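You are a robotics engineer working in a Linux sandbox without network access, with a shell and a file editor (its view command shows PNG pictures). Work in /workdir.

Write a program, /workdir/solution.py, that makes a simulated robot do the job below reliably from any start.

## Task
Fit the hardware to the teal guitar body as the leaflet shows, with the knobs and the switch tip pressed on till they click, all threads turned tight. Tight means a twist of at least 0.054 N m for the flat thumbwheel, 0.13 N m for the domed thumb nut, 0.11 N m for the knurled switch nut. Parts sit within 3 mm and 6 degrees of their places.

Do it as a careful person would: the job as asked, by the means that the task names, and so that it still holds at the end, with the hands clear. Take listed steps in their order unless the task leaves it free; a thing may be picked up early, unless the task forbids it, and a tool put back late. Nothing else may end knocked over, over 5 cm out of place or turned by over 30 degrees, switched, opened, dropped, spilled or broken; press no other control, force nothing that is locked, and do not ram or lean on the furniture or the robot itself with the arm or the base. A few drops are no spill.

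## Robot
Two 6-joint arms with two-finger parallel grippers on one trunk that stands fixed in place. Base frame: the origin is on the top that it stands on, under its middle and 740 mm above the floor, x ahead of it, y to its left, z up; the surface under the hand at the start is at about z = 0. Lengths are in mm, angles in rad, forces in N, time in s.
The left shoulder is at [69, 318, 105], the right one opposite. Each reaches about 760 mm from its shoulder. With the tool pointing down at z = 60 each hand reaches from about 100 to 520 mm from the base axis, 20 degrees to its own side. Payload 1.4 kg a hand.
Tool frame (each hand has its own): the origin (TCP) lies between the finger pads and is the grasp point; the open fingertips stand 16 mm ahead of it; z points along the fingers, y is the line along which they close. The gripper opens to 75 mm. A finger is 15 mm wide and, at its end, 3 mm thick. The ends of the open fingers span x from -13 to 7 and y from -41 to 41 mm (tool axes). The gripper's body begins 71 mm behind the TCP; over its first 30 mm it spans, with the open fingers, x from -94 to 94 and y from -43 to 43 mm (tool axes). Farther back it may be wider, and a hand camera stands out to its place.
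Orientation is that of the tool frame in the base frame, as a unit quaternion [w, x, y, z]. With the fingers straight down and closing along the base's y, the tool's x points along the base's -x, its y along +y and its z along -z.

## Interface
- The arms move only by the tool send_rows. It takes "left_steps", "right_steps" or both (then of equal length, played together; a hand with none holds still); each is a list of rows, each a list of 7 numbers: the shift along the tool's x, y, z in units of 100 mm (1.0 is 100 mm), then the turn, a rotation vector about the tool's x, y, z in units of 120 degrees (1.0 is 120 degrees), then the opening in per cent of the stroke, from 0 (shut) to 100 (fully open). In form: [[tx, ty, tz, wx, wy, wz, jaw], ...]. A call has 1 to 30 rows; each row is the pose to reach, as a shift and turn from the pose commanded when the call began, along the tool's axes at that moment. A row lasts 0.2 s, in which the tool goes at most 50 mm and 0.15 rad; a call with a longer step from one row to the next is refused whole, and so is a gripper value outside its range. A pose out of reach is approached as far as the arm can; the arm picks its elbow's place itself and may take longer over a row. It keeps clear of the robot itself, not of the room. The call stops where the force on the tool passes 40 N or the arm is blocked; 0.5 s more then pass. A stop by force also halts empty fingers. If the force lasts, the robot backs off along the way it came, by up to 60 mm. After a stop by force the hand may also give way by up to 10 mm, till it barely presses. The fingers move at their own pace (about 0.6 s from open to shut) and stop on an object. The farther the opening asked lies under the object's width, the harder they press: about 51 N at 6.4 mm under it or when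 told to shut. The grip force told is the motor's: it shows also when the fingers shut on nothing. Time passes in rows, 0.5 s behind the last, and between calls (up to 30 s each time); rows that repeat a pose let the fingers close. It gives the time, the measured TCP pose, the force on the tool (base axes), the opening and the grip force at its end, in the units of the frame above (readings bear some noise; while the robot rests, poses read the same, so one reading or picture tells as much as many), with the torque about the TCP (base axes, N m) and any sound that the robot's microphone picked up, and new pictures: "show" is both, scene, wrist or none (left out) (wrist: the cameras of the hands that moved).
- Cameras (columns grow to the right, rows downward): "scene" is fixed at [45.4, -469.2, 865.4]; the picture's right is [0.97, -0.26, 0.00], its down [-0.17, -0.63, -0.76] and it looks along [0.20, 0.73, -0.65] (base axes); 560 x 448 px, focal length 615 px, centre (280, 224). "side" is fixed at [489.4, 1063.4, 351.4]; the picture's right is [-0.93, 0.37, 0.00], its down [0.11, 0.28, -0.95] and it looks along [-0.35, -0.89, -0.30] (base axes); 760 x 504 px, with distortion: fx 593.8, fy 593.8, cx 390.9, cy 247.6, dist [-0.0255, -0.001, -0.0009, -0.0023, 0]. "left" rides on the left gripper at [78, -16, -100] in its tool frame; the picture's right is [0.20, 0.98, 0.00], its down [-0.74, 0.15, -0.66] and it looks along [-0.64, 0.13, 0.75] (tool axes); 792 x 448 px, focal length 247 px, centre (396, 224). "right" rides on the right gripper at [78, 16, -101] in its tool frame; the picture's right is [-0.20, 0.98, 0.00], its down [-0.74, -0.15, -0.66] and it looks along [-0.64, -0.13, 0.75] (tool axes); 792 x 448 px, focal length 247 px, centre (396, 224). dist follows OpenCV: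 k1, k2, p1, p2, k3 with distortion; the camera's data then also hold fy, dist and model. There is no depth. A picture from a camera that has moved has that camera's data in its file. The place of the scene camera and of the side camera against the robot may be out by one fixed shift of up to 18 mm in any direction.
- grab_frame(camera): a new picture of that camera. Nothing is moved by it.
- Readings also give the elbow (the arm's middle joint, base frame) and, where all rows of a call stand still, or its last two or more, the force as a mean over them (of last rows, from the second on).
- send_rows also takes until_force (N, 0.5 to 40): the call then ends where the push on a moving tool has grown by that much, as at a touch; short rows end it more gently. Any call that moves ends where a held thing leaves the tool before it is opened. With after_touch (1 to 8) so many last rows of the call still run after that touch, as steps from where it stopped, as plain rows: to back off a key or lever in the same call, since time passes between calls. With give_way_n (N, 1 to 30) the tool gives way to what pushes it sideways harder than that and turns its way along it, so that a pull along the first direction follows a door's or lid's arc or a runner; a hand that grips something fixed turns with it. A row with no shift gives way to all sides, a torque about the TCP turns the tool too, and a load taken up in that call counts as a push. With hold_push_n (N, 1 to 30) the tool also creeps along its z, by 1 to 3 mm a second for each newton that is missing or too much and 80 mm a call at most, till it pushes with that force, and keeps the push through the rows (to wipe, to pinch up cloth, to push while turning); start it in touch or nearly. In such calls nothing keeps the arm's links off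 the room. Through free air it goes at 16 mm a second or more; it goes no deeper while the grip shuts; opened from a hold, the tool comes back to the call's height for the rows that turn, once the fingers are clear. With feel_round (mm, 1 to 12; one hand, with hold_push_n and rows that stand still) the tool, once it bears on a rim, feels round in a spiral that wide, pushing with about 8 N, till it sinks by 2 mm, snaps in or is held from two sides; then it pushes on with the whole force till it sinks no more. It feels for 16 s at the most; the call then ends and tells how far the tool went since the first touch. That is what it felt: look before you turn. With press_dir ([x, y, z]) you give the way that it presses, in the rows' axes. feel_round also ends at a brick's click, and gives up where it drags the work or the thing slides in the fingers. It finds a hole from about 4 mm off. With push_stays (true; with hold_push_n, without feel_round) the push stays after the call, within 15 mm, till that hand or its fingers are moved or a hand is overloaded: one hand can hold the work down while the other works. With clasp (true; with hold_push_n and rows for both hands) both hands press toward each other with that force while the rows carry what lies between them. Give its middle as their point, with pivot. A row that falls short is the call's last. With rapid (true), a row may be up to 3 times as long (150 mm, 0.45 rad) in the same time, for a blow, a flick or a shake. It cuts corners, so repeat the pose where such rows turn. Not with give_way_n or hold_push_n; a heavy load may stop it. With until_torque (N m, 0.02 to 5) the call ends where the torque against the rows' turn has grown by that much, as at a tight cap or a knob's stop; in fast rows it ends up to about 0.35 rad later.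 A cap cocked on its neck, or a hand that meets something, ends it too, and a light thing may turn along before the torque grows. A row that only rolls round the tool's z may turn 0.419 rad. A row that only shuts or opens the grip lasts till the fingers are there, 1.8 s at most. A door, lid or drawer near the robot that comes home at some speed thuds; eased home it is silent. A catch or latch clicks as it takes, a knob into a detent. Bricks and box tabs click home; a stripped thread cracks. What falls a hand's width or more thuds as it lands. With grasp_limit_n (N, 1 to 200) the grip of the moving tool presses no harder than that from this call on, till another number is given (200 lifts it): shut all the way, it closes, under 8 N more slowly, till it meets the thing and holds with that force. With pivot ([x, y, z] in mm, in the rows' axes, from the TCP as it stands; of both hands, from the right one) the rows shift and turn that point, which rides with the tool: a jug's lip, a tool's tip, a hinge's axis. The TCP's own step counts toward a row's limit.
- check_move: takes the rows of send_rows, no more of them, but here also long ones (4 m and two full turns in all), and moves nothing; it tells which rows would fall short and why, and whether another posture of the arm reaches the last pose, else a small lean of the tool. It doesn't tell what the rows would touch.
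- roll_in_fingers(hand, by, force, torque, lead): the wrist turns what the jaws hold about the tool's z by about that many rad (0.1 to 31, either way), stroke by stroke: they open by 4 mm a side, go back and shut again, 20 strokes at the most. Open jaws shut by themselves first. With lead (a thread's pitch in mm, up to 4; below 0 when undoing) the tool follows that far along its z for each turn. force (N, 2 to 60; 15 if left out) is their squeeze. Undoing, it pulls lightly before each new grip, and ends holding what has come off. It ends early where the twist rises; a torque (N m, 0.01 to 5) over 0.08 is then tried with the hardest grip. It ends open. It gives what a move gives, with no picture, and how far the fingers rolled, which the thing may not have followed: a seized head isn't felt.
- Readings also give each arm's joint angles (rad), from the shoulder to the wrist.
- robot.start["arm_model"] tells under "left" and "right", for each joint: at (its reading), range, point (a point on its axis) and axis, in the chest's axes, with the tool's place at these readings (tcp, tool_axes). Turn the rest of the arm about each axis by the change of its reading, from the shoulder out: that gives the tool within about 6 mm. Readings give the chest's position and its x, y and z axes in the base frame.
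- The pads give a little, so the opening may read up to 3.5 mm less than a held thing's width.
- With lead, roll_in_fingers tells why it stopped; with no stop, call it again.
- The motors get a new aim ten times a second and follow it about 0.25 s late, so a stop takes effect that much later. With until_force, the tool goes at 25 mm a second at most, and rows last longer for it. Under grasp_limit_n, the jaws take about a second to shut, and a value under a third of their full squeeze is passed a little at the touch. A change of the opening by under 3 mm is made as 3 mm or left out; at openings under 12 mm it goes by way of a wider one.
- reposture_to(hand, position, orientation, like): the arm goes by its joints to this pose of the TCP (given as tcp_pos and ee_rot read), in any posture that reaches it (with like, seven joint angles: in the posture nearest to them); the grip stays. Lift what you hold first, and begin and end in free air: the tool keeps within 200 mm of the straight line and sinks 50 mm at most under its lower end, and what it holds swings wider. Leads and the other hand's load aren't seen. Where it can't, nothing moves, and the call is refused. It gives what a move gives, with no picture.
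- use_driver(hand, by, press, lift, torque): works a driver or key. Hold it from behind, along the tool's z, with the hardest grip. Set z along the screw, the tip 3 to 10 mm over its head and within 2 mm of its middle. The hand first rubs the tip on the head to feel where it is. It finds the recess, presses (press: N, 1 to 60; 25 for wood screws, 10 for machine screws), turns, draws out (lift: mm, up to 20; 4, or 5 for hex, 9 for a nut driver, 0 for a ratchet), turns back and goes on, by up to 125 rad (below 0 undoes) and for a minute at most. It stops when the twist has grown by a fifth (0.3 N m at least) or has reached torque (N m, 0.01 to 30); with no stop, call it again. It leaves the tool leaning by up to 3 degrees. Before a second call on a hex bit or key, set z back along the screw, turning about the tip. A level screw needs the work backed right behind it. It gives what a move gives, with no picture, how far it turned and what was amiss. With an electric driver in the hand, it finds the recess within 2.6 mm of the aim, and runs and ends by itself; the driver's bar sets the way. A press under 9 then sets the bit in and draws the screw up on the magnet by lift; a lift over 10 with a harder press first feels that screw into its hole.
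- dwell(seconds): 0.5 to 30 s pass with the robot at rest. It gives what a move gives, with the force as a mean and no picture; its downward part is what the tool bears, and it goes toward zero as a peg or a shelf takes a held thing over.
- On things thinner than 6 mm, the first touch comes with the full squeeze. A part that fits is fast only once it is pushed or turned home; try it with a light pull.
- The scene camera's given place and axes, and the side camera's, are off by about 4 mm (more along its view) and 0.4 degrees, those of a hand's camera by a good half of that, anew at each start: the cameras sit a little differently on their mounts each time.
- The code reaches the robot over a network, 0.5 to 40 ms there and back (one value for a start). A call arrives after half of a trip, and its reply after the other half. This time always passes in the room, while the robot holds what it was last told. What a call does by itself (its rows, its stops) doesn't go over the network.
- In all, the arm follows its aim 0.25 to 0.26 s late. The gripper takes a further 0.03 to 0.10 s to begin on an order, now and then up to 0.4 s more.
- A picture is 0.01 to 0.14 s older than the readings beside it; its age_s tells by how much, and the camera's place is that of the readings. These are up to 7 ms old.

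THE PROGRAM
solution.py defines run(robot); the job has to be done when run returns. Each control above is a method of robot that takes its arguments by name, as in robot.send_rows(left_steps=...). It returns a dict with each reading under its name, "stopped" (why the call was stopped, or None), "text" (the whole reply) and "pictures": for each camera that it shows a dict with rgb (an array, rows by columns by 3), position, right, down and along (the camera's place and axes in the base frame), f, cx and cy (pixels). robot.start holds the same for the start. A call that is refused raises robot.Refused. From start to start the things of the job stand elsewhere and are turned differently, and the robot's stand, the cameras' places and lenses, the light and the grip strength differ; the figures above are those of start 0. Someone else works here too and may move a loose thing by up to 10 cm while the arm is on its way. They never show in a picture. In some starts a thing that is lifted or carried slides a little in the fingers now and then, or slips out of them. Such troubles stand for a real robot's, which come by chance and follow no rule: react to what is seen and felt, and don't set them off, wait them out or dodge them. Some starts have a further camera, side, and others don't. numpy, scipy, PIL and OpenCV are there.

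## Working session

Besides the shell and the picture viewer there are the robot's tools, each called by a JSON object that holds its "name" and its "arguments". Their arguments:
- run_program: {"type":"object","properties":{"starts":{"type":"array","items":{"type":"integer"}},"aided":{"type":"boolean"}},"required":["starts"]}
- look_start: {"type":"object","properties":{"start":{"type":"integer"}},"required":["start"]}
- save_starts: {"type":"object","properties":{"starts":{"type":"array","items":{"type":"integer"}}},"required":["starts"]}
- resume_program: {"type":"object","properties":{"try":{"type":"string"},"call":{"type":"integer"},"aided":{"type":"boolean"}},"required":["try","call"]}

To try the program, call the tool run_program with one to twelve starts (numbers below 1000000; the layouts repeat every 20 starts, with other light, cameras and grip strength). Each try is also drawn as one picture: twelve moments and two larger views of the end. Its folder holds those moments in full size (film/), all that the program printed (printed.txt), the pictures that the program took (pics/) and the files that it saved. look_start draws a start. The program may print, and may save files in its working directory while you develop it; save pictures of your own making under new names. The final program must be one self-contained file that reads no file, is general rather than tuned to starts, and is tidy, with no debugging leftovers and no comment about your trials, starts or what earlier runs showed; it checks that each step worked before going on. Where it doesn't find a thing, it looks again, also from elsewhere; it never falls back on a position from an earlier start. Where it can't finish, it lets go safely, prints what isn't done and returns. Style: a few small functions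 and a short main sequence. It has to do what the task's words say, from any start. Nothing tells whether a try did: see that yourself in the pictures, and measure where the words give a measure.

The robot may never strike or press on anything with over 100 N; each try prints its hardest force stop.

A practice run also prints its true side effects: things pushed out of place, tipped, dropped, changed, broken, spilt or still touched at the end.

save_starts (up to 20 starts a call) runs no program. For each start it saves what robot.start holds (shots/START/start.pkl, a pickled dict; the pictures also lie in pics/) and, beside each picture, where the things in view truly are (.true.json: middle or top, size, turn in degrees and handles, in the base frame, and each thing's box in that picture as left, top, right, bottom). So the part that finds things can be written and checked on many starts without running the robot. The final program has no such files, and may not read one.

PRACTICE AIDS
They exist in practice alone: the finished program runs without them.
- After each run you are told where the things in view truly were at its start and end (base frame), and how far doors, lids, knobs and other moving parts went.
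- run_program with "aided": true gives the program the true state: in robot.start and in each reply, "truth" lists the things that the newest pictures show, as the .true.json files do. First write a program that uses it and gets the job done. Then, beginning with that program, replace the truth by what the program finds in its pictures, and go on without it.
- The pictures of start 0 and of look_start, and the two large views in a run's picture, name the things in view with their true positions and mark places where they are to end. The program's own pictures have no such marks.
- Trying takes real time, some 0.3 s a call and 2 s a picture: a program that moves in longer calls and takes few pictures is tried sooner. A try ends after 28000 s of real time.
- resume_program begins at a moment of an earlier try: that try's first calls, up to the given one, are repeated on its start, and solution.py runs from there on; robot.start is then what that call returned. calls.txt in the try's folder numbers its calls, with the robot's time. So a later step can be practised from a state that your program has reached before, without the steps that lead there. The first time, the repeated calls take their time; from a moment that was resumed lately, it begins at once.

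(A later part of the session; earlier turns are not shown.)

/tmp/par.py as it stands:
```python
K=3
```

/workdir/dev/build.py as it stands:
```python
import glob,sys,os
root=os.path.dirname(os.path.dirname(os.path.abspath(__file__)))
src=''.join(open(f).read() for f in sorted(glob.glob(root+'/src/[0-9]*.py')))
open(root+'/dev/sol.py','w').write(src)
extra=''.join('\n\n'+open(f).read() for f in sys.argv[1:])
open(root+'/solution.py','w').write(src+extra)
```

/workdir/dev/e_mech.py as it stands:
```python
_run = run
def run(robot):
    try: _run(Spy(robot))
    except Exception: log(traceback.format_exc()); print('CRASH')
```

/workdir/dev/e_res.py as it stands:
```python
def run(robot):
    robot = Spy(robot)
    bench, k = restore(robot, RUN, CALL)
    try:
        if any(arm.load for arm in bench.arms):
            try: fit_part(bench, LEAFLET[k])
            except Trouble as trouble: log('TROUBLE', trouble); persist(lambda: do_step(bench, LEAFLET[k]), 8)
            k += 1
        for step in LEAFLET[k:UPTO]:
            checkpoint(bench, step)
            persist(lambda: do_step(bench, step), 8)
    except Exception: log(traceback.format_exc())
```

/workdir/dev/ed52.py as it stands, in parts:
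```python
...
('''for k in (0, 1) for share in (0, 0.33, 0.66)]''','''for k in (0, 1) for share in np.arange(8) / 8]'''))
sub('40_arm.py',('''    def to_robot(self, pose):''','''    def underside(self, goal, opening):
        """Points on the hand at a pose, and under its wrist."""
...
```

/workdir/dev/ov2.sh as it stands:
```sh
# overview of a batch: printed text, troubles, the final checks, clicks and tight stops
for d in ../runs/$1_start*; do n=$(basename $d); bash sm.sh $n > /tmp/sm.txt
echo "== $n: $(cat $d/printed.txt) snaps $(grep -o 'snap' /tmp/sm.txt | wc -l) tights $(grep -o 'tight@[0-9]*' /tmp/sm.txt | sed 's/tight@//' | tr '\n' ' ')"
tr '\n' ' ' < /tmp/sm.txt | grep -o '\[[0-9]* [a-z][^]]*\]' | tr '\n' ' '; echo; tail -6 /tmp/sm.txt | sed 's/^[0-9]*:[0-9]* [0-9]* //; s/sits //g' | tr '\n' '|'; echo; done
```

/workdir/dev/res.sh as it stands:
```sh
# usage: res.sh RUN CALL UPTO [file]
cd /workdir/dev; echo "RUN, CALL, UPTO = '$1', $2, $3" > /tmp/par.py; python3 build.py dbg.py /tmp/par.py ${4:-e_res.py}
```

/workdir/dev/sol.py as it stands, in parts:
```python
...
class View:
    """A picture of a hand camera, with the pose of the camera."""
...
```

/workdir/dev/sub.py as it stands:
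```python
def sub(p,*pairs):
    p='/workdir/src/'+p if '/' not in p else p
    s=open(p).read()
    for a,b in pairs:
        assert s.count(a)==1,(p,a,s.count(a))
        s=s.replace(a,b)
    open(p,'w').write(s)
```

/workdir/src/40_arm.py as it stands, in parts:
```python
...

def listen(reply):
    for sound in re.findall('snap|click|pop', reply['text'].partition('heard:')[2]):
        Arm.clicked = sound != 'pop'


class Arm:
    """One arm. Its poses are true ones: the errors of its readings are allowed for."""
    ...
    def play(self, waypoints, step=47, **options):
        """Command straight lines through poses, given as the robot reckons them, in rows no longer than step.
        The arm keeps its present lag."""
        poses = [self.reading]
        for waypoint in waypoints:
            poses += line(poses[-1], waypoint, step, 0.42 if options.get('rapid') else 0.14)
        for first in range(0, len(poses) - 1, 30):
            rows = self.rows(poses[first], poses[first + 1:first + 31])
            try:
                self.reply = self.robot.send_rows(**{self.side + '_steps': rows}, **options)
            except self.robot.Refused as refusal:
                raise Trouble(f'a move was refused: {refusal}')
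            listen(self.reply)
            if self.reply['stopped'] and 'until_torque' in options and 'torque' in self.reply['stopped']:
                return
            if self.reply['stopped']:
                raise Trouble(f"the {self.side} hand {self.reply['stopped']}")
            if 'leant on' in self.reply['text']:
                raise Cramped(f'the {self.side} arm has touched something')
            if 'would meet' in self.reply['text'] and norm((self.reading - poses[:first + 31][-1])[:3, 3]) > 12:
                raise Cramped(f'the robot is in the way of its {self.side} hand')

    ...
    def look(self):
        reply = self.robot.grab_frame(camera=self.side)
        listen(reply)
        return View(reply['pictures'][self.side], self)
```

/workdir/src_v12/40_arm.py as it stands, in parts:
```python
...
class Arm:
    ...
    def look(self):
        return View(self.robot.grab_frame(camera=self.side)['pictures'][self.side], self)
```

```bash
cd /workdir/dev; cat > /tmp/ed.py <<'E'
from sub import sub
sub('40_arm.py',
("""            listen(self.reply)
""","""            for sound in re.findall('snap|click|pop', self.reply['text'].partition('heard:')[2]):
                Arm.clicked = sound != 'pop'
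"""),
("""def listen(reply):
    for sound in re.findall('snap|click|pop', reply['text'].partition('heard:')[2]):
        Arm.clicked = sound != 'pop'


""",""),
("""        reply = self.robot.grab_frame(camera=self.side)
        listen(reply)
        return View(reply['pictures'][self.side], self)
""","""        return View(self.robot.grab_frame(camera=self.side)['pictures'][self.side], self)
"""))
E
PYTHONPATH=.:$PYTHONPATH python3 /tmp/ed.py
sed -i "s/elif 'heard' in l: out.append(re.search(r'heard: \*(\\\\w+)',l).group(1))/elif 'heard' in l: out.append(re.search(r'heard: *([\\\\w, ]+)',l).group(1).replace('pop','[0 pop]'))/" sm.sh; grep -n heard sm.sh
bash res.sh 058_start449 1237 17 e_res.py; ls ../runs/058_start449/ck12*; grep -n "CHECKPOINT 12" ../runs/058_start449/log.txt
```

```text
17:    elif 'heard' in l: out.append(re.search(r'heard: *([\w, ]+)',l).group(1).replace('pop','[0 pop]'))
../runs/058_start449/ck1200.pkl
../runs/058_start449/ck1219.pkl
../runs/058_start449/ck1233.pkl
../runs/058_start449/ck1253.pkl
../runs/058_start449/ck1267.pkl
../runs/058_start449/ck1289.pkl
../runs/058_start449/ck1293.pkl
../runs/058_start449/ck1295.pkl
../runs/058_start449/ck1297.pkl
../runs/058_start449/ck1299.pkl
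1749:CHECKPOINT 1200 15 orange knob held
1785:CHECKPOINT 1219 16 black knob 
1804:CHECKPOINT 1233 16 black knob held
1842:CHECKPOINT 1253 17 black knob 
1861:CHECKPOINT 1267 17 black knob held
1905:CHECKPOINT 1289 0 jack plate 
1914:CHECKPOINT 1293 1 gold pickup 
1921:CHECKPOINT 1295 2 black pickup 
1928:CHECKPOINT 1297 6 ring 
1935:CHECKPOINT 1299 7 ring 
```

```bash
cd /workdir/dev; bash res.sh 058_start449 1233 17 e_res.py
```

```text
(no output)
```

{"name": "resume_program", "arguments": {"try": "058_start449", "call": 1233}}

```text
start 449: the program ran to its end; ended at 1560 s after 20 calls; force stops 0; side effects: none; picture: runs/059_start449/film.png
truly, at the start (base frame, mm): open black pickup middle [149.0, 83.0, 13.0], turned -11.0 degrees; cream pickup ring middle [379.0, 99.0, 4.0], turned 4.0 degrees; covered gold pickup middle [280.0, 122.0, 13.0], turned -31.0 degrees; cream pickup ring middle [456.0, 161.0, 4.0], turned 3.0 degrees; saddle bridge middle [520.0, 275.0, 7.0], turned 0.0 degrees; tailpiece middle [463.0, 274.0, 7.0], turned 1.0 degrees; jack plate middle [391.0, 293.0, 9.0], turned -83.0 degrees; cream switch washer middle [334.0, 228.0, 2.0], turned -85.0 degrees; flat thumbwheel middle [280.0, 283.0, 3.0], turned -116.0 degrees; domed thumb nut middle [174.0, 315.0, 7.0], turned -70.0 degrees; flat thumbwheel middle [137.0, 228.0, 3.0], turned -94.0 degrees; domed thumb nut middle [211.0, 169.0, 7.0], turned -122.0 degrees; black knob middle [285.0, 342.0, 8.0], turned -77.0 degrees; black knob middle [385.0, 223.0, 8.0], turned -110.0 degrees; orange knob middle [216.0, 249.0, 8.0], turned -109.0 degrees; orange knob middle [274.0, 205.0, 8.0], turned -91.0 degrees
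truly, at the end (base frame, mm): open black pickup middle [345.0, -211.0, 42.0], turned -90.0 degrees; cream pickup ring middle [345.0, -136.0, 47.0], turned 90.0 degrees; covered gold pickup middle [345.0, -135.0, 42.0], turned -90.0 degrees; cream pickup ring middle [345.0, -211.0, 47.0], turned 90.0 degrees; saddle bridge middle [344.0, -89.0, 58.0], turned -90.0 degrees; tailpiece middle [345.0, -48.0, 50.0], turned -90.0 degrees; jack plate middle [267.0, -167.0, 40.0], turned -91.0 degrees; cream switch washer middle [416.0, -224.0, 45.0], turned -104.0 degrees; flat thumbwheel middle [307.0, -89.0, 48.0], turned -91.0 degrees; domed thumb nut middle [303.0, -47.0, 63.0], turned 91.0 degrees; flat thumbwheel middle [381.0, -89.0, 48.0], turned 10.0 degrees; domed thumb nut middle [385.0, -47.0, 63.0], turned 88.0 degrees; black knob middle [228.0, -51.0, 52.0], turned -70.0 degrees; black knob middle [385.0, 223.0, 8.0], turned -110.0 degrees; orange knob middle [234.0, -109.0, 52.0], turned 76.0 degrees; orange knob middle [264.0, -77.0, 52.0], turned -26.0 degrees
```

```bash
cd /workdir/dev; grep -v "view\|cpu" ../runs/059_start449/log.txt | cut -c1-170; for d in ../runs/04[89]_* ../runs/05[0-8]_*; do ls $d/*.txt | head -0; done; ls ../runs/058_start449/pics | tail -3
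```

```text
    arm left 0
    ease 0.3197693802242063 36
  #1234 t=1537.7 rows l n=4  z=125.8 Fz=-0.9 gap=22.4 
  #1235 t=1542.3 rows l n=20  z=134.4 Fz=-1.0 gap=22.4 
    body [ 342.63 -134.54   42.56    0.27   -0.03   -0.19] edges 228 sup 0.90
    held [ 1.39  0.   -0.07] [ 1.44  0.03 -0.07 -0.    0.02 -0.  ] like 0.90 sup 0.99
  #1237 t=1543.4 rows l n=2  z=107.4 Fz=0.8 gap=22.4 
  #1238 t=1544.3 rows l n=2  z=90.2 Fz=0.6 gap=22.4 
  #1239 t=1545.7 rows l n=4  z=86.3 Fz=0.4 gap=22.4 
    body [ 340.54 -135.64   43.19    0.24   -0.05   -0.32] edges 99 sup 0.83
    held [ 1.44  0.03 -0.07] [ 1.4   0.07 -0.07 -0.    0.02 -0.  ] like 0.76 sup 0.95
  #1241 t=1547.3 rows l n=4  z=80.1 Fz=1.7 gap=22.4 
    body [ 341.09 -135.6    43.4     0.13   -0.17   -0.22] edges 102 sup 0.88
    held [ 1.44  0.03 -0.07] [ 1.31  0.05 -0.07 -0.    0.02 -0.  ] like 0.84 sup 0.93
  #1243 t=1548.6 rows l n=3  z=76.7 Fz=0.7 gap=22.4 
    off [-0.67  1.22 -0.25  0.25 -0.08  0.05]
  #1244 t=1549.9 rows l n=4 {'hold_push_n': 4} z=68.2 Fz=0.1 gap=22.4 
    body [ 341.33 -135.81   43.15    0.11   -0.18   -0.58] edges 85 sup 0.83
    AT [0. 0.] [-0.84 -1.15  6.42]
  #1246 t=1551.1 rows l n=3 {'hold_push_n': 5} z=64.9 Fz=4.1 gap=22.4 
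    at [-1.18 -1.33  3.26]
  #1247 t=1552.2 rows l n=3 {'hold_push_n': 5} z=64.8 Fz=4.6 gap=22.4 
    at [-1.36 -1.03  2.86]
  #1248 t=1553.9 rows l n=6 {'hold_push_n': 9} z=64.2 Fz=8.7 gap=22.4 
    at 45.599739411389656 [ 1.9 -0.7  8.7]
  #1249 t=1555.6 rows l n=6 {'hold_push_n': 15} z=62.8 Fz=12.2 gap=22.4 heard: snap
    at 44.09531197686954 [ 2.5  0.1 12.2]
  #1250 t=1557.7 rows l n=8 {'hold_push_n': 2} z=63.1 Fz=5.9 gap=22.4 
  #1251 t=1559.0 rows l n=1  z=64.1 Fz=0.9 gap=32.3 
  #1252 t=1559.8 rows l n=1  z=78.4 Fz=-0.5 gap=32.3 
    body [ 340.19 -136.02   42.29    0.22   -0.01   -0.45] edges 102 sup 0.87
    sits [[ 0.91  0.91  0.58  0.26  0.2   0.17]
 [ 0.72  0.96  5.14  8.84 10.71 13.71]]
981_left.png
987_left.json
987_left.png
```

```bash
cd /workdir/dev; python3 build.py dbg.py e_mech.py; python3 -c "import sol"; rm -rf ../src_v13; cp -r ../src ../src_v13
```

```text
(no output)
```

{"name": "run_program", "arguments": {"starts": [444,445,448,450,451,455,456,459,460,461,462,463]}}

```text
start 444: the program ran to its end; ended at 1494 s after 1447 calls; force stops 0; side effects: none; picture: runs/060_start444/film.png
truly, at the start (base frame, mm): open black pickup middle [138.0, 200.0, 13.0], turned -27.0 degrees; cream pickup ring middle [365.0, 208.0, 4.0], turned -11.0 degrees; covered gold pickup middle [286.0, 235.0, 13.0], turned 19.0 degrees; cream pickup ring middle [453.0, 217.0, 4.0], turned -12.0 degrees; saddle bridge middle [436.0, 411.0, 7.0], turned 3.0 degrees; tailpiece middle [527.0, 359.0, 7.0], turned 19.0 degrees; jack plate middle [387.0, 425.0, 9.0], turned -72.0 degrees; cream switch washer middle [364.0, 296.0, 2.0], turned -95.0 degrees; flat thumbwheel middle [278.0, 389.0, 3.0], turned -93.0 degrees; domed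 thumb nut middle [148.0, 370.0, 7.0], turned -81.0 degrees; flat thumbwheel middle [133.0, 323.0, 3.0], turned -66.0 degrees; domed thumb nut middle [221.0, 238.0, 7.0], turned -62.0 degrees; black knob middle [198.0, 368.0, 8.0], turned -54.0 degrees; black knob middle [393.0, 343.0, 8.0], turned -93.0 degrees; orange knob middle [211.0, 301.0, 8.0], turned -84.0 degrees; orange knob middle [254.0, 316.0, 8.0], turned -95.0 degrees
truly, at the end (base frame, mm): open black pickup middle [344.0, -111.0, 42.0], turned -90.0 degrees; cream pickup ring middle [344.0, -112.0, 47.0], turned -90.0 degrees; covered gold pickup middle [345.0, -35.0, 42.0], turned -90.0 degrees; cream pickup ring middle [345.0, -35.0, 47.0], turned -90.0 degrees; saddle bridge middle [345.0, 11.0, 58.0], turned -90.0 degrees; tailpiece middle [346.0, 53.0, 50.0], turned 90.0 degrees; jack plate middle [267.0, -66.0, 40.0], turned -91.0 degrees; cream switch washer middle [417.0, -125.0, 45.0], turned -178.0 degrees; flat thumbwheel middle [308.0, 11.0, 48.0], turned -34.0 degrees; domed thumb nut middle [386.0, 53.0, 63.0], turned -110.0 degrees; flat thumbwheel middle [382.0, 11.0, 48.0], turned -66.0 degrees; domed thumb nut middle [304.0, 53.0, 63.0], turned -77.0 degrees; black knob middle [264.0, 87.0, 52.0], turned -37.0 degrees; black knob middle [229.0, 49.0, 52.0], turned -57.0 degrees; orange knob middle [235.0, -9.0, 52.0], turned -58.0 degrees; orange knob middle [265.0, 23.0, 52.0], turned 100.0 degrees

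start 445: the program ran to its end; ended at 1402 s after 1106 calls; force stops 0; side effects: none; picture: runs/060_start445/film.png
truly, at the start (base frame, mm): open black pickup middle [108.0, 154.0, 13.0], turned 34.0 degrees; cream pickup ring middle [333.0, 285.0, 4.0], turned -3.0 degrees; covered gold pickup middle [187.0, 289.0, 13.0], turned 29.0 degrees; cream pickup ring middle [406.0, 265.0, 4.0], turned 7.0 degrees; saddle bridge middle [438.0, 387.0, 7.0], turned -14.0 degrees; tailpiece middle [526.0, 447.0, 7.0], turned 8.0 degrees; jack plate middle [376.0, 452.0, 9.0], turned -89.0 degrees; cream switch washer middle [282.0, 370.0, 2.0], turned -106.0 degrees; flat thumbwheel middle [144.0, 460.0, 3.0], turned -117.0 degrees; domed thumb nut middle [153.0, 393.0, 7.0], turned -58.0 degrees; flat thumbwheel middle [226.0, 421.0, 3.0], turned -77.0 degrees; domed thumb nut middle [279.0, 303.0, 7.0], turned -102.0 degrees; black knob middle [236.0, 465.0, 8.0], turned -94.0 degrees; black knob middle [294.0, 462.0, 8.0], turned -126.0 degrees; orange knob middle [229.0, 369.0, 8.0], turned -93.0 degrees; orange knob middle [269.0, 241.0, 8.0], turned -95.0 degrees
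truly, at the end (base frame, mm): open black pickup middle [344.0, -61.0, 42.0], turned -90.0 degrees; cream pickup ring middle [345.0, 15.0, 47.0], turned -90.0 degrees; covered gold pickup middle [344.0, 15.0, 42.0], turned 90.0 degrees; cream pickup ring middle [344.0, -60.0, 47.0], turned -90.0 degrees; saddle bridge middle [345.0, 60.0, 58.0], turned -90.0 degrees; tailpiece middle [345.0, 103.0, 50.0], turned -90.0 degrees; jack plate middle [266.0, -18.0, 40.0], turned 89.0 degrees; cream switch washer middle [416.0, -74.0, 45.0], turned -109.0 degrees; flat thumbwheel middle [382.0, 61.0, 48.0], turned 41.0 degrees; domed thumb nut middle [304.0, 103.0, 63.0], turned -143.0 degrees; flat thumbwheel middle [308.0, 61.0, 48.0], turned 77.0 degrees; domed thumb nut middle [386.0, 103.0, 63.0], turned -150.0 degrees; black knob middle [229.0, 99.0, 52.0], turned 79.0 degrees; black knob middle [263.0, 137.0, 52.0], turned 101.0 degrees; orange knob middle [234.0, 41.0, 52.0], turned 88.0 degrees; orange knob middle [265.0, 73.0, 52.0], turned 139.0 degrees

start 448: the program ran to its end; ended at 1439 s after 1325 calls; force stops 0; side effects: none; picture: runs/060_start448/film.png
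truly, at the start (base frame, mm): open black pickup middle [143.0, 205.0, 13.0], turned -3.0 degrees; cream pickup ring middle [354.0, 305.0, 4.0], turned 15.0 degrees; covered gold pickup middle [258.0, 329.0, 13.0], turned 18.0 degrees; cream pickup ring middle [443.0, 316.0, 4.0], turned -22.0 degrees; saddle bridge middle [449.0, 461.0, 7.0], turned -30.0 degrees; tailpiece middle [525.0, 463.0, 7.0], turned 6.0 degrees; jack plate middle [375.0, 499.0, 9.0], turned -82.0 degrees; cream switch washer middle [207.0, 442.0, 2.0], turned -106.0 degrees; flat thumbwheel middle [199.0, 515.0, 3.0], turned -82.0 degrees; domed thumb nut middle [258.0, 517.0, 7.0], turned -88.0 degrees; flat thumbwheel middle [147.0, 434.0, 3.0], turned -83.0 degrees; domed thumb nut middle [270.0, 476.0, 7.0], turned -83.0 degrees; black knob middle [302.0, 520.0, 8.0], turned -82.0 degrees; black knob middle [330.0, 469.0, 8.0], turned -91.0 degrees; orange knob middle [99.0, 410.0, 8.0], turned -62.0 degrees; orange knob middle [178.0, 347.0, 8.0], turned -63.0 degrees
truly, at the end (base frame, mm): open black pickup middle [344.0, -12.0, 42.0], turned 90.0 degrees; cream pickup ring middle [346.0, 64.0, 47.0], turned 90.0 degrees; covered gold pickup middle [345.0, 64.0, 42.0], turned 90.0 degrees; cream pickup ring middle [344.0, -12.0, 47.0], turned -90.0 degrees; saddle bridge middle [345.0, 110.0, 58.0], turned -90.0 degrees; tailpiece middle [346.0, 153.0, 50.0], turned 89.0 degrees; jack plate middle [268.0, 33.0, 40.0], turned 89.0 degrees; cream switch washer middle [417.0, -25.0, 45.0], turned -35.0 degrees; flat thumbwheel middle [382.0, 111.0, 48.0], turned -61.0 degrees; domed thumb nut middle [386.0, 153.0, 63.0], turned 179.0 degrees; flat thumbwheel middle [308.0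, 111.0, 48.0], turned -96.0 degrees; domed thumb nut middle [304.0, 153.0, 63.0], turned -137.0 degrees; black knob middle [229.0, 149.0, 52.0], turned 169.0 degrees; black knob middle [264.0, 187.0, 52.0], turned -171.0 degrees; orange knob middle [265.0, 123.0, 52.0], turned 92.0 degrees; orange knob middle [235.0, 91.0, 52.0], turned 101.0 degrees

start 450: the program ran to its end; ended at 1395 s after 1254 calls; force stops 0; side effects: none; picture: runs/060_start450/film.png
truly, at the start (base frame, mm): open black pickup middle [137.0, 215.0, 13.0], turned 4.0 degrees; cream pickup ring middle [383.0, 333.0, 4.0], turned 6.0 degrees; covered gold pickup middle [312.0, 300.0, 13.0], turned -6.0 degrees; cream pickup ring middle [469.0, 323.0, 4.0], turned -4.0 degrees; saddle bridge middle [421.0, 445.0, 7.0], turned 5.0 degrees; tailpiece middle [474.0, 486.0, 7.0], turned 15.0 degrees; jack plate middle [374.0, 470.0, 9.0], turned -89.0 degrees; cream switch washer middle [243.0, 319.0, 2.0], turned -87.0 degrees; flat thumbwheel middle [126.0, 519.0, 3.0], turned -52.0 degrees; domed thumb nut middle [170.0, 530.0, 7.0], turned -94.0 degrees; flat thumbwheel middle [127.0, 467.0, 3.0], turned -58.0 degrees; domed thumb nut middle [298.0, 371.0, 7.0], turned -106.0 degrees; black knob middle [272.0, 468.0, 8.0], turned -123.0 degrees; black knob middle [321.0, 479.0, 8.0], turned -88.0 degrees; orange knob middle [143.0, 336.0, 8.0], turned -83.0 degrees; orange knob middle [238.0, 410.0, 8.0], turned -111.0 degrees
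truly, at the end (base frame, mm): open black pickup middle [345.0, -10.0, 42.0], turned 90.0 degrees; cream pickup ring middle [345.0, 65.0, 47.0], turned -90.0 degrees; covered gold pickup middle [345.0, 65.0, 42.0], turned -90.0 degrees; cream pickup ring middle [345.0, -11.0, 47.0], turned -90.0 degrees; saddle bridge middle [346.0, 112.0, 58.0], turned -90.0 degrees; tailpiece middle [346.0, 154.0, 50.0], turned -90.0 degrees; jack plate middle [267.0, 33.0, 40.0], turned 89.0 degrees; cream switch washer middle [417.0, -24.0, 45.0], turned 177.0 degrees; flat thumbwheel middle [382.0, 111.0, 48.0], turned -57.0 degrees; domed thumb nut middle [386.0, 153.0, 63.0], turned 176.0 degrees; flat thumbwheel middle [308.0, 111.0, 48.0], turned -48.0 degrees; domed thumb nut middle [304.0, 153.0, 63.0], turned -136.0 degrees; black knob middle [229.0, 149.0, 52.0], turned 128.0 degrees; black knob middle [263.0, 187.0, 52.0], turned -97.0 degrees; orange knob middle [265.0, 123.0, 52.0], turned -134.0 degrees; orange knob middle [235.0, 91.0, 52.0], turned -88.0 degrees

start 451: the program ran to its end; ended at 1283 s after 1102 calls; force stops 0; side effects: none; picture: runs/060_start451/film.png
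truly, at the start (base frame, mm): open black pickup middle [213.0, 333.0, 13.0], turned 26.0 degrees; cream pickup ring middle [377.0, 315.0, 4.0], turned -13.0 degrees; covered gold pickup middle [297.0, 314.0, 13.0], turned 6.0 degrees; cream pickup ring middle [466.0, 359.0, 4.0], turned 4.0 degrees; saddle bridge middle [479.0, 500.0, 7.0], turned -24.0 degrees; tailpiece middle [543.0, 452.0, 7.0], turned -6.0 degrees; jack plate middle [392.0, 505.0, 9.0], turned -75.0 degrees; cream switch washer middle [347.0, 434.0, 2.0], turned -85.0 degrees; flat thumbwheel middle [169.0, 519.0, 3.0], turned -117.0 degrees; domed thumb nut middle [272.0, 524.0, 7.0], turned -111.0 degrees; flat thumbwheel middle [231.0, 464.0, 3.0], turned -73.0 degrees; domed thumb nut middle [174.0, 439.0, 7.0], turned -95.0 degrees; black knob middle [272.0, 485.0, 8.0], turned -88.0 degrees; black knob middle [320.0, 504.0, 8.0], turned -113.0 degrees; orange knob middle [114.0, 403.0, 8.0], turned -106.0 degrees; orange knob middle [280.0, 434.0, 8.0], turned -102.0 degrees
truly, at the end (base frame, mm): open black pickup middle [345.0, -12.0, 42.0], turned 90.0 degrees; cream pickup ring middle [347.0, 64.0, 47.0], turned -90.0 degrees; covered gold pickup middle [346.0, 65.0, 42.0], turned 90.0 degrees; cream pickup ring middle [345.0, -13.0, 47.0], turned -90.0 degrees; saddle bridge middle [346.0, 110.0, 58.0], turned -90.0 degrees; tailpiece middle [346.0, 152.0, 50.0], turned 90.0 degrees; jack plate middle [267.0, 32.0, 40.0], turned 89.0 degrees; cream switch washer middle [417.0, -25.0, 45.0], turned -19.0 degrees; flat thumbwheel middle [382.0, 111.0, 48.0], turned -102.0 degrees; domed thumb nut middle [387.0, 153.0, 63.0], turned -179.0 degrees; flat thumbwheel middle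 [308.0, 111.0, 48.0], turned -35.0 degrees; domed thumb nut middle [305.0, 153.0, 63.0], turned -153.0 degrees; black knob middle [264.0, 187.0, 52.0], turned -144.0 degrees; black knob middle [230.0, 149.0, 52.0], turned 146.0 degrees; orange knob middle [235.0, 91.0, 52.0], turned -117.0 degrees; orange knob middle [265.0, 123.0, 52.0], turned -99.0 degrees

start 455: the program ran to its end; ended at 1285 s after 1292 calls; force stops 0; side effects: none; picture: runs/060_start455/film.png
truly, at the start (base frame, mm): open black pickup middle [216.0, 445.0, 13.0], turned -5.0 degrees; cream pickup ring middle [380.0, 416.0, 4.0], turned -1.0 degrees; covered gold pickup middle [311.0, 434.0, 13.0], turned 8.0 degrees; cream pickup ring middle [459.0, 418.0, 4.0], turned -17.0 degrees; saddle bridge middle [422.0, 577.0, 7.0], turned 8.0 degrees; tailpiece middle [483.0, 598.0, 7.0], turned 28.0 degrees; jack plate middle [377.0, 621.0, 9.0], turned -90.0 degrees; cream switch washer middle [290.0, 536.0, 2.0], turned -86.0 degrees; flat thumbwheel middle [150.0, 646.0, 3.0], turned -87.0 degrees; domed thumb nut middle [274.0, 629.0, 7.0], turned -90.0 degrees; flat thumbwheel middle [272.0, 586.0, 3.0], turned -79.0 degrees; domed thumb nut middle [160.0, 566.0, 7.0], turned -104.0 degrees; black knob middle [376.0, 558.0, 8.0], turned -112.0 degrees; black knob middle [321.0, 591.0, 8.0], turned -115.0 degrees; orange knob middle [114.0, 424.0, 8.0], turned -118.0 degrees; orange knob middle [242.0, 527.0, 8.0], turned -108.0 degrees
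truly, at the end (base frame, mm): open black pickup middle [345.0, 89.0, 42.0], turned -90.0 degrees; cream pickup ring middle [345.0, 165.0, 47.0], turned -91.0 degrees; covered gold pickup middle [345.0, 165.0, 42.0], turned -90.0 degrees; cream pickup ring middle [344.0, 88.0, 47.0], turned -90.0 degrees; saddle bridge middle [346.0, 211.0, 58.0], turned -90.0 degrees; tailpiece middle [345.0, 254.0, 50.0], turned -90.0 degrees; jack plate middle [267.0, 132.0, 40.0], turned 89.0 degrees; cream switch washer middle [417.0, 76.0, 45.0], turned 103.0 degrees; flat thumbwheel middle [382.0, 211.0, 48.0], turned 103.0 degrees; domed thumb nut middle [304.0, 253.0, 63.0], turned -133.0 degrees; flat thumbwheel middle [308.0, 211.0, 48.0], turned 99.0 degrees; domed thumb nut middle [386.0, 253.0, 63.0], turned 177.0 degrees; black knob middle [263.0, 287.0, 52.0], turned -166.0 degrees; black knob middle [229.0, 249.0, 52.0], turned 171.0 degrees; orange knob middle [235.0, 191.0, 52.0], turned 98.0 degrees; orange knob middle [265.0, 223.0, 52.0], turned 161.0 degrees

start 456: the program ran to its end; ended at 1283 s after 1017 calls; force stops 0; side effects: none; picture: runs/060_start456/film.png
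truly, at the start (base frame, mm): open black pickup middle [218.0, 329.0, 13.0], turned -23.0 degrees; cream pickup ring middle [392.0, 322.0, 4.0], turned 1.0 degrees; covered gold pickup middle [303.0, 325.0, 13.0], turned -16.0 degrees; cream pickup ring middle [467.0, 317.0, 4.0], turned 16.0 degrees; saddle bridge middle [474.0, 466.0, 7.0], turned -12.0 degrees; tailpiece middle [527.0, 496.0, 7.0], turned 14.0 degrees; jack plate middle [426.0, 514.0, 9.0], turned -97.0 degrees; cream switch washer middle [336.0, 430.0, 2.0], turned -96.0 degrees; flat thumbwheel middle [157.0, 445.0, 3.0], turned -118.0 degrees; domed thumb nut middle [265.0, 543.0, 7.0], turned -84.0 degrees; flat thumbwheel middle [82.0, 440.0, 3.0], turned -118.0 degrees; domed thumb nut middle [397.0, 455.0, 7.0], turned -65.0 degrees; black knob middle [187.0, 503.0, 8.0], turned -119.0 degrees; black knob middle [264.0, 493.0, 8.0], turned -55.0 degrees; orange knob middle [225.0, 409.0, 8.0], turned -84.0 degrees; orange knob middle [273.0, 428.0, 8.0], turned -60.0 degrees
truly, at the end (base frame, mm): open black pickup middle [345.0, -10.0, 42.0], turned -90.0 degrees; cream pickup ring middle [345.0, 65.0, 47.0], turned -90.0 degrees; covered gold pickup middle [345.0, 65.0, 42.0], turned -90.0 degrees; cream pickup ring middle [345.0, -11.0, 47.0], turned 90.0 degrees; saddle bridge middle [346.0, 111.0, 58.0], turned -90.0 degrees; tailpiece middle [345.0, 154.0, 50.0], turned -90.0 degrees; jack plate middle [267.0, 33.0, 40.0], turned 89.0 degrees; cream switch washer middle [417.0, -24.0, 45.0], turned 125.0 degrees; flat thumbwheel middle [308.0, 111.0, 48.0], turned 59.0 degrees; domed thumb nut middle [386.0, 153.0, 63.0], turned -152.0 degrees; flat thumbwheel middle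 [382.0, 111.0, 48.0], turned 15.0 degrees; domed thumb nut middle [304.0, 153.0, 63.0], turned -108.0 degrees; black knob middle [263.0, 187.0, 52.0], turned 88.0 degrees; black knob middle [229.0, 149.0, 52.0], turned -177.0 degrees; orange knob middle [235.0, 91.0, 52.0], turned 22.0 degrees; orange knob middle [265.0, 123.0, 52.0], turned 141.0 degrees

start 459: the program ran to its end; ended at 1207 s after 1012 calls; force stops 0; side effects: none; picture: runs/060_start459/film.png
truly, at the start (base frame, mm): open black pickup middle [174.0, 426.0, 13.0], turned -31.0 degrees; cream pickup ring middle [382.0, 417.0, 4.0], turned 13.0 degrees; covered gold pickup middle [289.0, 400.0, 13.0], turned -13.0 degrees; cream pickup ring middle [462.0, 393.0, 4.0], turned -1.0 degrees; saddle bridge middle [416.0, 561.0, 7.0], turned 2.0 degrees; tailpiece middle [503.0, 580.0, 7.0], turned -32.0 degrees; jack plate middle [375.0, 605.0, 9.0], turned -92.0 degrees; cream switch washer middle [308.0, 496.0, 2.0], turned -77.0 degrees; flat thumbwheel middle [118.0, 630.0, 3.0], turned -74.0 degrees; domed thumb nut middle [175.0, 586.0, 7.0], turned -99.0 degrees; flat thumbwheel middle [230.0, 619.0, 3.0], turned -61.0 degrees; domed thumb nut middle [136.0, 562.0, 7.0], turned -110.0 degrees; black knob middle [262.0, 562.0, 8.0], turned -88.0 degrees; black knob middle [313.0, 582.0, 8.0], turned -73.0 degrees; orange knob middle [189.0, 528.0, 8.0], turned -111.0 degrees; orange knob middle [238.0, 478.0, 8.0], turned -81.0 degrees
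truly, at the end (base frame, mm): open black pickup middle [344.0, 89.0, 42.0], turned -90.0 degrees; cream pickup ring middle [345.0, 165.0, 47.0], turned -91.0 degrees; covered gold pickup middle [344.0, 165.0, 42.0], turned -91.0 degrees; cream pickup ring middle [344.0, 90.0, 47.0], turned -90.0 degrees; saddle bridge middle [344.0, 212.0, 58.0], turned -90.0 degrees; tailpiece middle [344.0, 254.0, 50.0], turned -90.0 degrees; jack plate middle [267.0, 133.0, 40.0], turned 89.0 degrees; cream switch washer middle [417.0, 75.0, 45.0], turned 84.0 degrees; flat thumbwheel middle [382.0, 211.0, 48.0], turned -84.0 degrees; domed thumb nut middle [386.0, 253.0, 63.0], turned -170.0 degrees; flat thumbwheel middle [308.0, 211.0, 48.0], turned -38.0 degrees; domed thumb nut middle [304.0, 253.0, 63.0], turned 137.0 degrees; black knob middle [229.0, 249.0, 52.0], turned -148.0 degrees; black knob middle [263.0, 287.0, 52.0], turned -108.0 degrees; orange knob middle [265.0, 223.0, 52.0], turned -134.0 degrees; orange knob middle [235.0, 191.0, 52.0], turned -125.0 degrees

start 460: the program ran to its end; ended at 1333 s after 1165 calls; force stops 0; side effects: none; picture: runs/060_start460/film.png
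truly, at the start (base frame, mm): open black pickup middle [230.0, 325.0, 13.0], turned -34.0 degrees; cream pickup ring middle [375.0, 330.0, 4.0], turned 0.0 degrees; covered gold pickup middle [306.0, 317.0, 13.0], turned -7.0 degrees; cream pickup ring middle [455.0, 327.0, 4.0], turned 12.0 degrees; saddle bridge middle [495.0, 496.0, 7.0], turned -2.0 degrees; tailpiece middle [549.0, 496.0, 7.0], turned 5.0 degrees; jack plate middle [441.0, 422.0, 9.0], turned -64.0 degrees; cream switch washer middle [271.0, 415.0, 2.0], turned -67.0 degrees; flat thumbwheel middle [151.0, 505.0, 3.0], turned -61.0 degrees; domed thumb nut middle [251.0, 536.0, 7.0], turned -86.0 degrees; flat thumbwheel middle [210.0, 513.0, 3.0], turned -62.0 degrees; domed thumb nut middle [176.0, 430.0, 7.0], turned -87.0 degrees; black knob middle [294.0, 551.0, 8.0], turned -86.0 degrees; black knob middle [359.0, 473.0, 8.0], turned -71.0 degrees; orange knob middle [288.0, 484.0, 8.0], turned -87.0 degrees; orange knob middle [140.0, 306.0, 8.0], turned -126.0 degrees
truly, at the end (base frame, mm): open black pickup middle [345.0, -11.0, 42.0], turned -90.0 degrees; cream pickup ring middle [346.0, 65.0, 47.0], turned -90.0 degrees; covered gold pickup middle [345.0, 65.0, 42.0], turned -90.0 degrees; cream pickup ring middle [345.0, -10.0, 47.0], turned 90.0 degrees; saddle bridge middle [346.0, 111.0, 58.0], turned 90.0 degrees; tailpiece middle [345.0, 153.0, 50.0], turned 90.0 degrees; jack plate middle [267.0, 33.0, 40.0], turned 89.0 degrees; cream switch washer middle [418.0, -24.0, 45.0], turned -27.0 degrees; flat thumbwheel middle [308.0, 111.0, 48.0], turned -63.0 degrees; domed thumb nut middle [386.0, 153.0, 63.0], turned 175.0 degrees; flat thumbwheel middle [382.0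, 111.0, 48.0], turned -33.0 degrees; domed thumb nut middle [304.0, 153.0, 63.0], turned -151.0 degrees; black knob middle [263.0, 187.0, 52.0], turned -123.0 degrees; black knob middle [229.0, 149.0, 52.0], turned -104.0 degrees; orange knob middle [265.0, 123.0, 52.0], turned -71.0 degrees; orange knob middle [235.0, 91.0, 52.0], turned 125.0 degrees

start 461: the program ran to its end; ended at 1557 s after 1483 calls; force stops 0; side effects: none; picture: runs/060_start461/film.png
truly, at the start (base frame, mm): open black pickup middle [122.0, 154.0, 13.0], turned -6.0 degrees; cream pickup ring middle [328.0, 217.0, 4.0], turned 0.0 degrees; covered gold pickup middle [240.0, 247.0, 13.0], turned 18.0 degrees; cream pickup ring middle [448.0, 229.0, 4.0], turned -16.0 degrees; saddle bridge middle [413.0, 403.0, 7.0], turned 0.0 degrees; tailpiece middle [463.0, 357.0, 7.0], turned 4.0 degrees; jack plate middle [372.0, 429.0, 9.0], turned -78.0 degrees; cream switch washer middle [313.0, 318.0, 2.0], turned -82.0 degrees; flat thumbwheel middle [155.0, 419.0, 3.0], turned -91.0 degrees; domed thumb nut middle [129.0, 373.0, 7.0], turned -78.0 degrees; flat thumbwheel middle [143.0, 242.0, 3.0], turned -115.0 degrees; domed thumb nut middle [169.0, 370.0, 7.0], turned -89.0 degrees; black knob middle [278.0, 366.0, 8.0], turned -89.0 degrees; black knob middle [416.0, 329.0, 8.0], turned -91.0 degrees; orange knob middle [163.0, 310.0, 8.0], turned -84.0 degrees; orange knob middle [251.0, 318.0, 8.0], turned -100.0 degrees
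truly, at the end (base frame, mm): open black pickup middle [344.0, -111.0, 42.0], turned -90.0 degrees; cream pickup ring middle [345.0, -36.0, 47.0], turned 90.0 degrees; covered gold pickup middle [345.0, -35.0, 42.0], turned 90.0 degrees; cream pickup ring middle [345.0, -111.0, 47.0], turned 90.0 degrees; saddle bridge middle [346.0, 11.0, 58.0], turned -90.0 degrees; tailpiece middle [346.0, 52.0, 50.0], turned -90.0 degrees; jack plate middle [267.0, -67.0, 40.0], turned -91.0 degrees; cream switch washer middle [417.0, -125.0, 45.0], turned 21.0 degrees; flat thumbwheel middle [308.0, 11.0, 48.0], turned -104.0 degrees; domed thumb nut middle [386.0, 53.0, 63.0], turned -15.0 degrees; flat thumbwheel middle [382.0, 11.0, 48.0], turned 39.0 degrees; domed thumb nut middle [304.0, 53.0, 63.0], turned -113.0 degrees; black knob middle [229.0, 49.0, 52.0], turned 99.0 degrees; black knob middle [263.0, 87.0, 52.0], turned 111.0 degrees; orange knob middle [265.0, 23.0, 52.0], turned -72.0 degrees; orange knob middle [235.0, -9.0, 52.0], turned -60.0 degrees

start 462: the program ran to its end; ended at 1527 s after 1379 calls; force stops 1, the hardest at 40 N; side effects: none; picture: runs/060_start462/film.png
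truly, at the start (base frame, mm): open black pickup middle [107.0, 16.0, 13.0], turned 7.0 degrees; cream pickup ring middle [360.0, 103.0, 4.0], turned 8.0 degrees; covered gold pickup middle [171.0, 132.0, 13.0], turned 35.0 degrees; cream pickup ring middle [467.0, 128.0, 4.0], turned 1.0 degrees; saddle bridge middle [428.0, 312.0, 7.0], turned -10.0 degrees; tailpiece middle [489.0, 291.0, 7.0], turned 19.0 degrees; jack plate middle [369.0, 322.0, 9.0], turned -94.0 degrees; cream switch washer middle [249.0, 95.0, 2.0], turned -99.0 degrees; flat thumbwheel middle [256.0, 293.0, 3.0], turned -124.0 degrees; domed thumb nut middle [173.0, 299.0, 7.0], turned -105.0 degrees; flat thumbwheel middle [128.0, 264.0, 3.0], turned -80.0 degrees; domed thumb nut middle [269.0, 152.0, 7.0], turned -103.0 degrees; black knob middle [378.0, 225.0, 8.0], turned -60.0 degrees; black knob middle [304.0, 303.0, 8.0], turned -90.0 degrees; orange knob middle [125.0, 217.0, 8.0], turned -110.0 degrees; orange knob middle [235.0, 237.0, 8.0], turned -86.0 degrees
truly, at the end (base frame, mm): open black pickup middle [346.0, -211.0, 42.0], turned 90.0 degrees; cream pickup ring middle [346.0, -135.0, 47.0], turned -90.0 degrees; covered gold pickup middle [345.0, -135.0, 42.0], turned -90.0 degrees; cream pickup ring middle [346.0, -210.0, 47.0], turned -90.0 degrees; saddle bridge middle [346.0, -88.0, 58.0], turned 90.0 degrees; tailpiece middle [346.0, -47.0, 50.0], turned -90.0 degrees; jack plate middle [267.0, -166.0, 40.0], turned -91.0 degrees; cream switch washer middle [418.0, -225.0, 45.0], turned -58.0 degrees; flat thumbwheel middle [308.0, -89.0, 48.0], turned -160.0 degrees; domed thumb nut middle [304.0, -47.0, 63.0], turned 177.0 degrees; flat thumbwheel middle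 [382.0, -89.0, 48.0], turned -131.0 degrees; domed thumb nut middle [386.0, -47.0, 63.0], turned -34.0 degrees; black knob middle [263.0, -13.0, 52.0], turned -8.0 degrees; black knob middle [229.0, -51.0, 52.0], turned -54.0 degrees; orange knob middle [265.0, -77.0, 52.0], turned 93.0 degrees; orange knob middle [235.0, -109.0, 52.0], turned 108.0 degrees

start 463: the program ran to its end; ended at 1457 s after 1274 calls; force stops 0; side effects: none; picture: runs/060_start463/film.png
truly, at the start (base frame, mm): open black pickup middle [142.0, 220.0, 13.0], turned -34.0 degrees; cream pickup ring middle [322.0, 298.0, 4.0], turned -11.0 degrees; covered gold pickup middle [234.0, 330.0, 13.0], turned 13.0 degrees; cream pickup ring middle [439.0, 328.0, 4.0], turned 15.0 degrees; saddle bridge middle [433.0, 458.0, 7.0], turned -9.0 degrees; tailpiece middle [511.0, 465.0, 7.0], turned -11.0 degrees; jack plate middle [367.0, 492.0, 9.0], turned -95.0 degrees; cream switch washer middle [322.0, 395.0, 2.0], turned -92.0 degrees; flat thumbwheel middle [266.0, 466.0, 3.0], turned -73.0 degrees; domed thumb nut middle [160.0, 531.0, 7.0], turned -57.0 degrees; flat thumbwheel middle [122.0, 448.0, 3.0], turned -66.0 degrees; domed thumb nut middle [141.0, 359.0, 7.0], turned -73.0 degrees; black knob middle [386.0, 549.0, 8.0], turned -85.0 degrees; black knob middle [322.0, 507.0, 8.0], turned -89.0 degrees; orange knob middle [153.0, 307.0, 8.0], turned -80.0 degrees; orange knob middle [167.0, 416.0, 8.0], turned -72.0 degrees
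truly, at the end (base frame, mm): open black pickup middle [346.0, -11.0, 42.0], turned 90.0 degrees; cream pickup ring middle [345.0, 65.0, 47.0], turned -90.0 degrees; covered gold pickup middle [345.0, 66.0, 42.0], turned 90.0 degrees; cream pickup ring middle [346.0, -10.0, 47.0], turned -90.0 degrees; saddle bridge middle [345.0, 112.0, 58.0], turned -90.0 degrees; tailpiece middle [345.0, 154.0, 50.0], turned 90.0 degrees; jack plate middle [267.0, 33.0, 40.0], turned 90.0 degrees; cream switch washer middle [417.0, -25.0, 45.0], turned -35.0 degrees; flat thumbwheel middle [382.0, 111.0, 48.0], turned -26.0 degrees; domed thumb nut middle [386.0, 153.0, 63.0], turned -144.0 degrees; flat thumbwheel middle [308.0, 111.0, 48.0], turned -71.0 degrees; domed thumb nut middle [304.0, 153.0, 63.0], turned -168.0 degrees; black knob middle [263.0, 187.0, 52.0], turned -104.0 degrees; black knob middle [229.0, 149.0, 52.0], turned -122.0 degrees; orange knob middle [235.0, 91.0, 52.0], turned -132.0 degrees; orange knob middle [265.0, 123.0, 52.0], turned -72.0 degrees
```

```bash
cd /workdir/dev; bash ov2.sh 060 2>&1 | head -150
```

```text
== 060_start444:  snaps 5 tights 1089 1091 2061 2060 2066 
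[45 the jack plate is no longer where it was] [326 the left hand stopped in row 4 (left hand): the held thing l] 
jack plate r0 0.94@-11.0 |gold pickup r0 0.90@-14.6 |black pickup r0 0.88@-12.3 |ring r0 0.95@0.8 |ring r0 0.94@0.4 |bridge l0 0.83@8.5|
== 060_start445:  snaps 5 tights 1090 1086 2178 2073 2072 

jack plate l0 0.95@-10.3 |gold pickup l0 0.89@-13.7 |black pickup r0 0.80@-14.0 |ring l0 0.97@-0.6 |ring r0 0.97@0.6 |bridge l0 0.85@8.2|
== 060_start448:  snaps 5 tights 1089 1089 2060 2070 2064 
[126 the washer is no longer where it was] [395 the left hand stopped in row 2 (left hand): the held thing l] 
jack plate l0 0.96@-10.1 |gold pickup l0 0.87@-14.9 |black pickup l0 0.84@-14.7 |ring l0 0.95@0.3 |ring l0 0.95@-0.0 |bridge l0 0.87@10.1|
== 060_start450:  snaps 5 tights 1086 1091 2057 2077 2071 
[227 the thumbwheel is no longer where it was] [243 the thumbwheel slid in the fingers] 
jack plate l0 0.93@-10.6 |gold pickup l0 0.88@-14.8 |black pickup l0 0.79@-15.4 |ring l0 0.93@1.1 |ring l0 0.94@-0.5 |bridge l0 0.82@10.2|
== 060_start451:  snaps 5 tights 1084 1084 2056 2051 2057 

jack plate l0 0.95@-12.4 |gold pickup l0 0.88@-11.9 |black pickup l0 0.82@-14.2 |ring l0 0.94@1.1 |ring l0 0.96@0.2 |bridge l0 0.86@8.3|
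== 060_start455:  snaps 5 tights 1089 1088 2059 2056 2061 

jack plate l0 0.94@-11.1 |gold pickup l0 0.91@-11.4 |black pickup l0 0.88@-12.3 |ring l0 0.96@1.3 |ring l0 0.95@0.4 |bridge l0 0.86@9.7|
== 060_start456:  snaps 5 tights 1086 1085 2059 2070 2061 
[401 the left hand stopped in row 4 (left hand): the held thing l] 
jack plate l0 0.94@-11.2 |gold pickup l0 0.89@-14.0 |black pickup l0 0.85@-15.3 |ring l0 0.96@-0.1 |ring l0 0.96@-0.1 |bridge l0 0.85@8.4|
== 060_start459:  snaps 5 tights 1083 1085 2074 2051 2074 
[106 the black pickup slid in the fingers] [226 the thumbwheel is no longer where it was] 
jack plate l0 0.90@-10.7 |gold pickup l0 0.84@-15.3 |black pickup l0 0.84@-12.9 |ring l0 0.97@1.3 |ring l0 0.95@0.2 |bridge l0 0.82@7.6|
== 060_start460:  snaps 5 tights 1087 1091 2062 2093 2079 
[45 the jack plate is no longer where it was] 
jack plate l0 0.94@-10.1 |gold pickup l0 0.87@-13.8 |black pickup l0 0.85@-15.2 |ring l0 0.95@-0.3 |ring l0 0.95@-0.1 |bridge l0 0.86@8.9|
== 060_start461:  snaps 5 tights 1087 1086 2057 2063 2066 
[228 the thumbwheel is no longer where it was] [443 the tailpiece slid in the fingers] 
jack plate l0 0.96@-11.3 |gold pickup l0 0.90@-15.4 |black pickup r0 0.83@-12.7 |ring l0 0.95@0.7 |ring r0 0.96@0.9 |bridge l0 0.84@8.8|
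== 060_start462:  snaps 5 tights 1086 1084 2051 2069 2071 
[553 the right hand stopped in row 1 (right hand): the force on t] 
jack plate r0 0.94@-11.6 |gold pickup r0 0.89@-11.4 |black pickup r0 0.81@-11.2 |ring r0 0.96@0.8 |ring r0 0.97@0.9 |bridge r0 0.83@7.8|
== 060_start463:  snaps 5 tights 1086 1087 2058 2067 2056 

jack plate l0 0.92@-11.4 |gold pickup l0 0.93@-15.0 |black pickup r0 0.81@-14.0 |ring l0 0.95@0.3 |ring r0 0.95@0.3 |bridge l0 0.87@6.9|
```

```bash
cd /workdir; ls; cat dev/ov2.sh; cat dev/final.py; ls runs 2>/dev/null | tail -5; ls -d */ | head -30
```

```text
dev
pics
runs
shots
solution.py
solution_clean_v1.py
src
src_lowcarry
src_v10
src_v11
src_v12
src_v13
src_v3
src_v4
src_v5
src_v6
src_v7
src_v8
src_v9
start0
view
# overview of a batch: printed text, troubles, the final checks, clicks and tight stops
for d in ../runs/$1_start*; do n=$(basename $d); bash sm.sh $n > /tmp/sm.txt
echo "== $n: $(cat $d/printed.txt) snaps $(grep -o 'snap' /tmp/sm.txt | wc -l) tights $(grep -o 'tight@[0-9]*' /tmp/sm.txt | sed 's/tight@//' | tr '\n' ' ')"
tr '\n' ' ' < /tmp/sm.txt | grep -o '\[[0-9]* [a-z][^]]*\]' | tr '\n' ' '; echo; tail -6 /tmp/sm.txt | sed 's/^[0-9]*:[0-9]* [0-9]* //; s/sits //g' | tr '\n' '|'; echo; done
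# the clean build: the sources without their logging lines
import glob,re,ast
src=''.join(open(f).read() for f in sorted(glob.glob('/workdir/src/[0-9]*.py')))
src=''.join(l for l in src.splitlines(True) if not re.match(r'\s*(log|checkpoint|calibrated)\(',l))
ast.parse(src);assert not re.search(r'(?<![.\w])(log|checkpoint|calibrated|show)\(',src)
open('/workdir/solution.py','w').write(src);print(len(src.splitlines()),'lines, widest',max(map(len,src.splitlines())))
060_start459
060_start460
060_start461
060_start462
060_start463
dev/
pics/
runs/
shots/
src/
src_lowcarry/
src_v10/
src_v11/
src_v12/
src_v13/
src_v3/
src_v4/
src_v5/
src_v6/
src_v7/
src_v8/
src_v9/
start0/
view/
```

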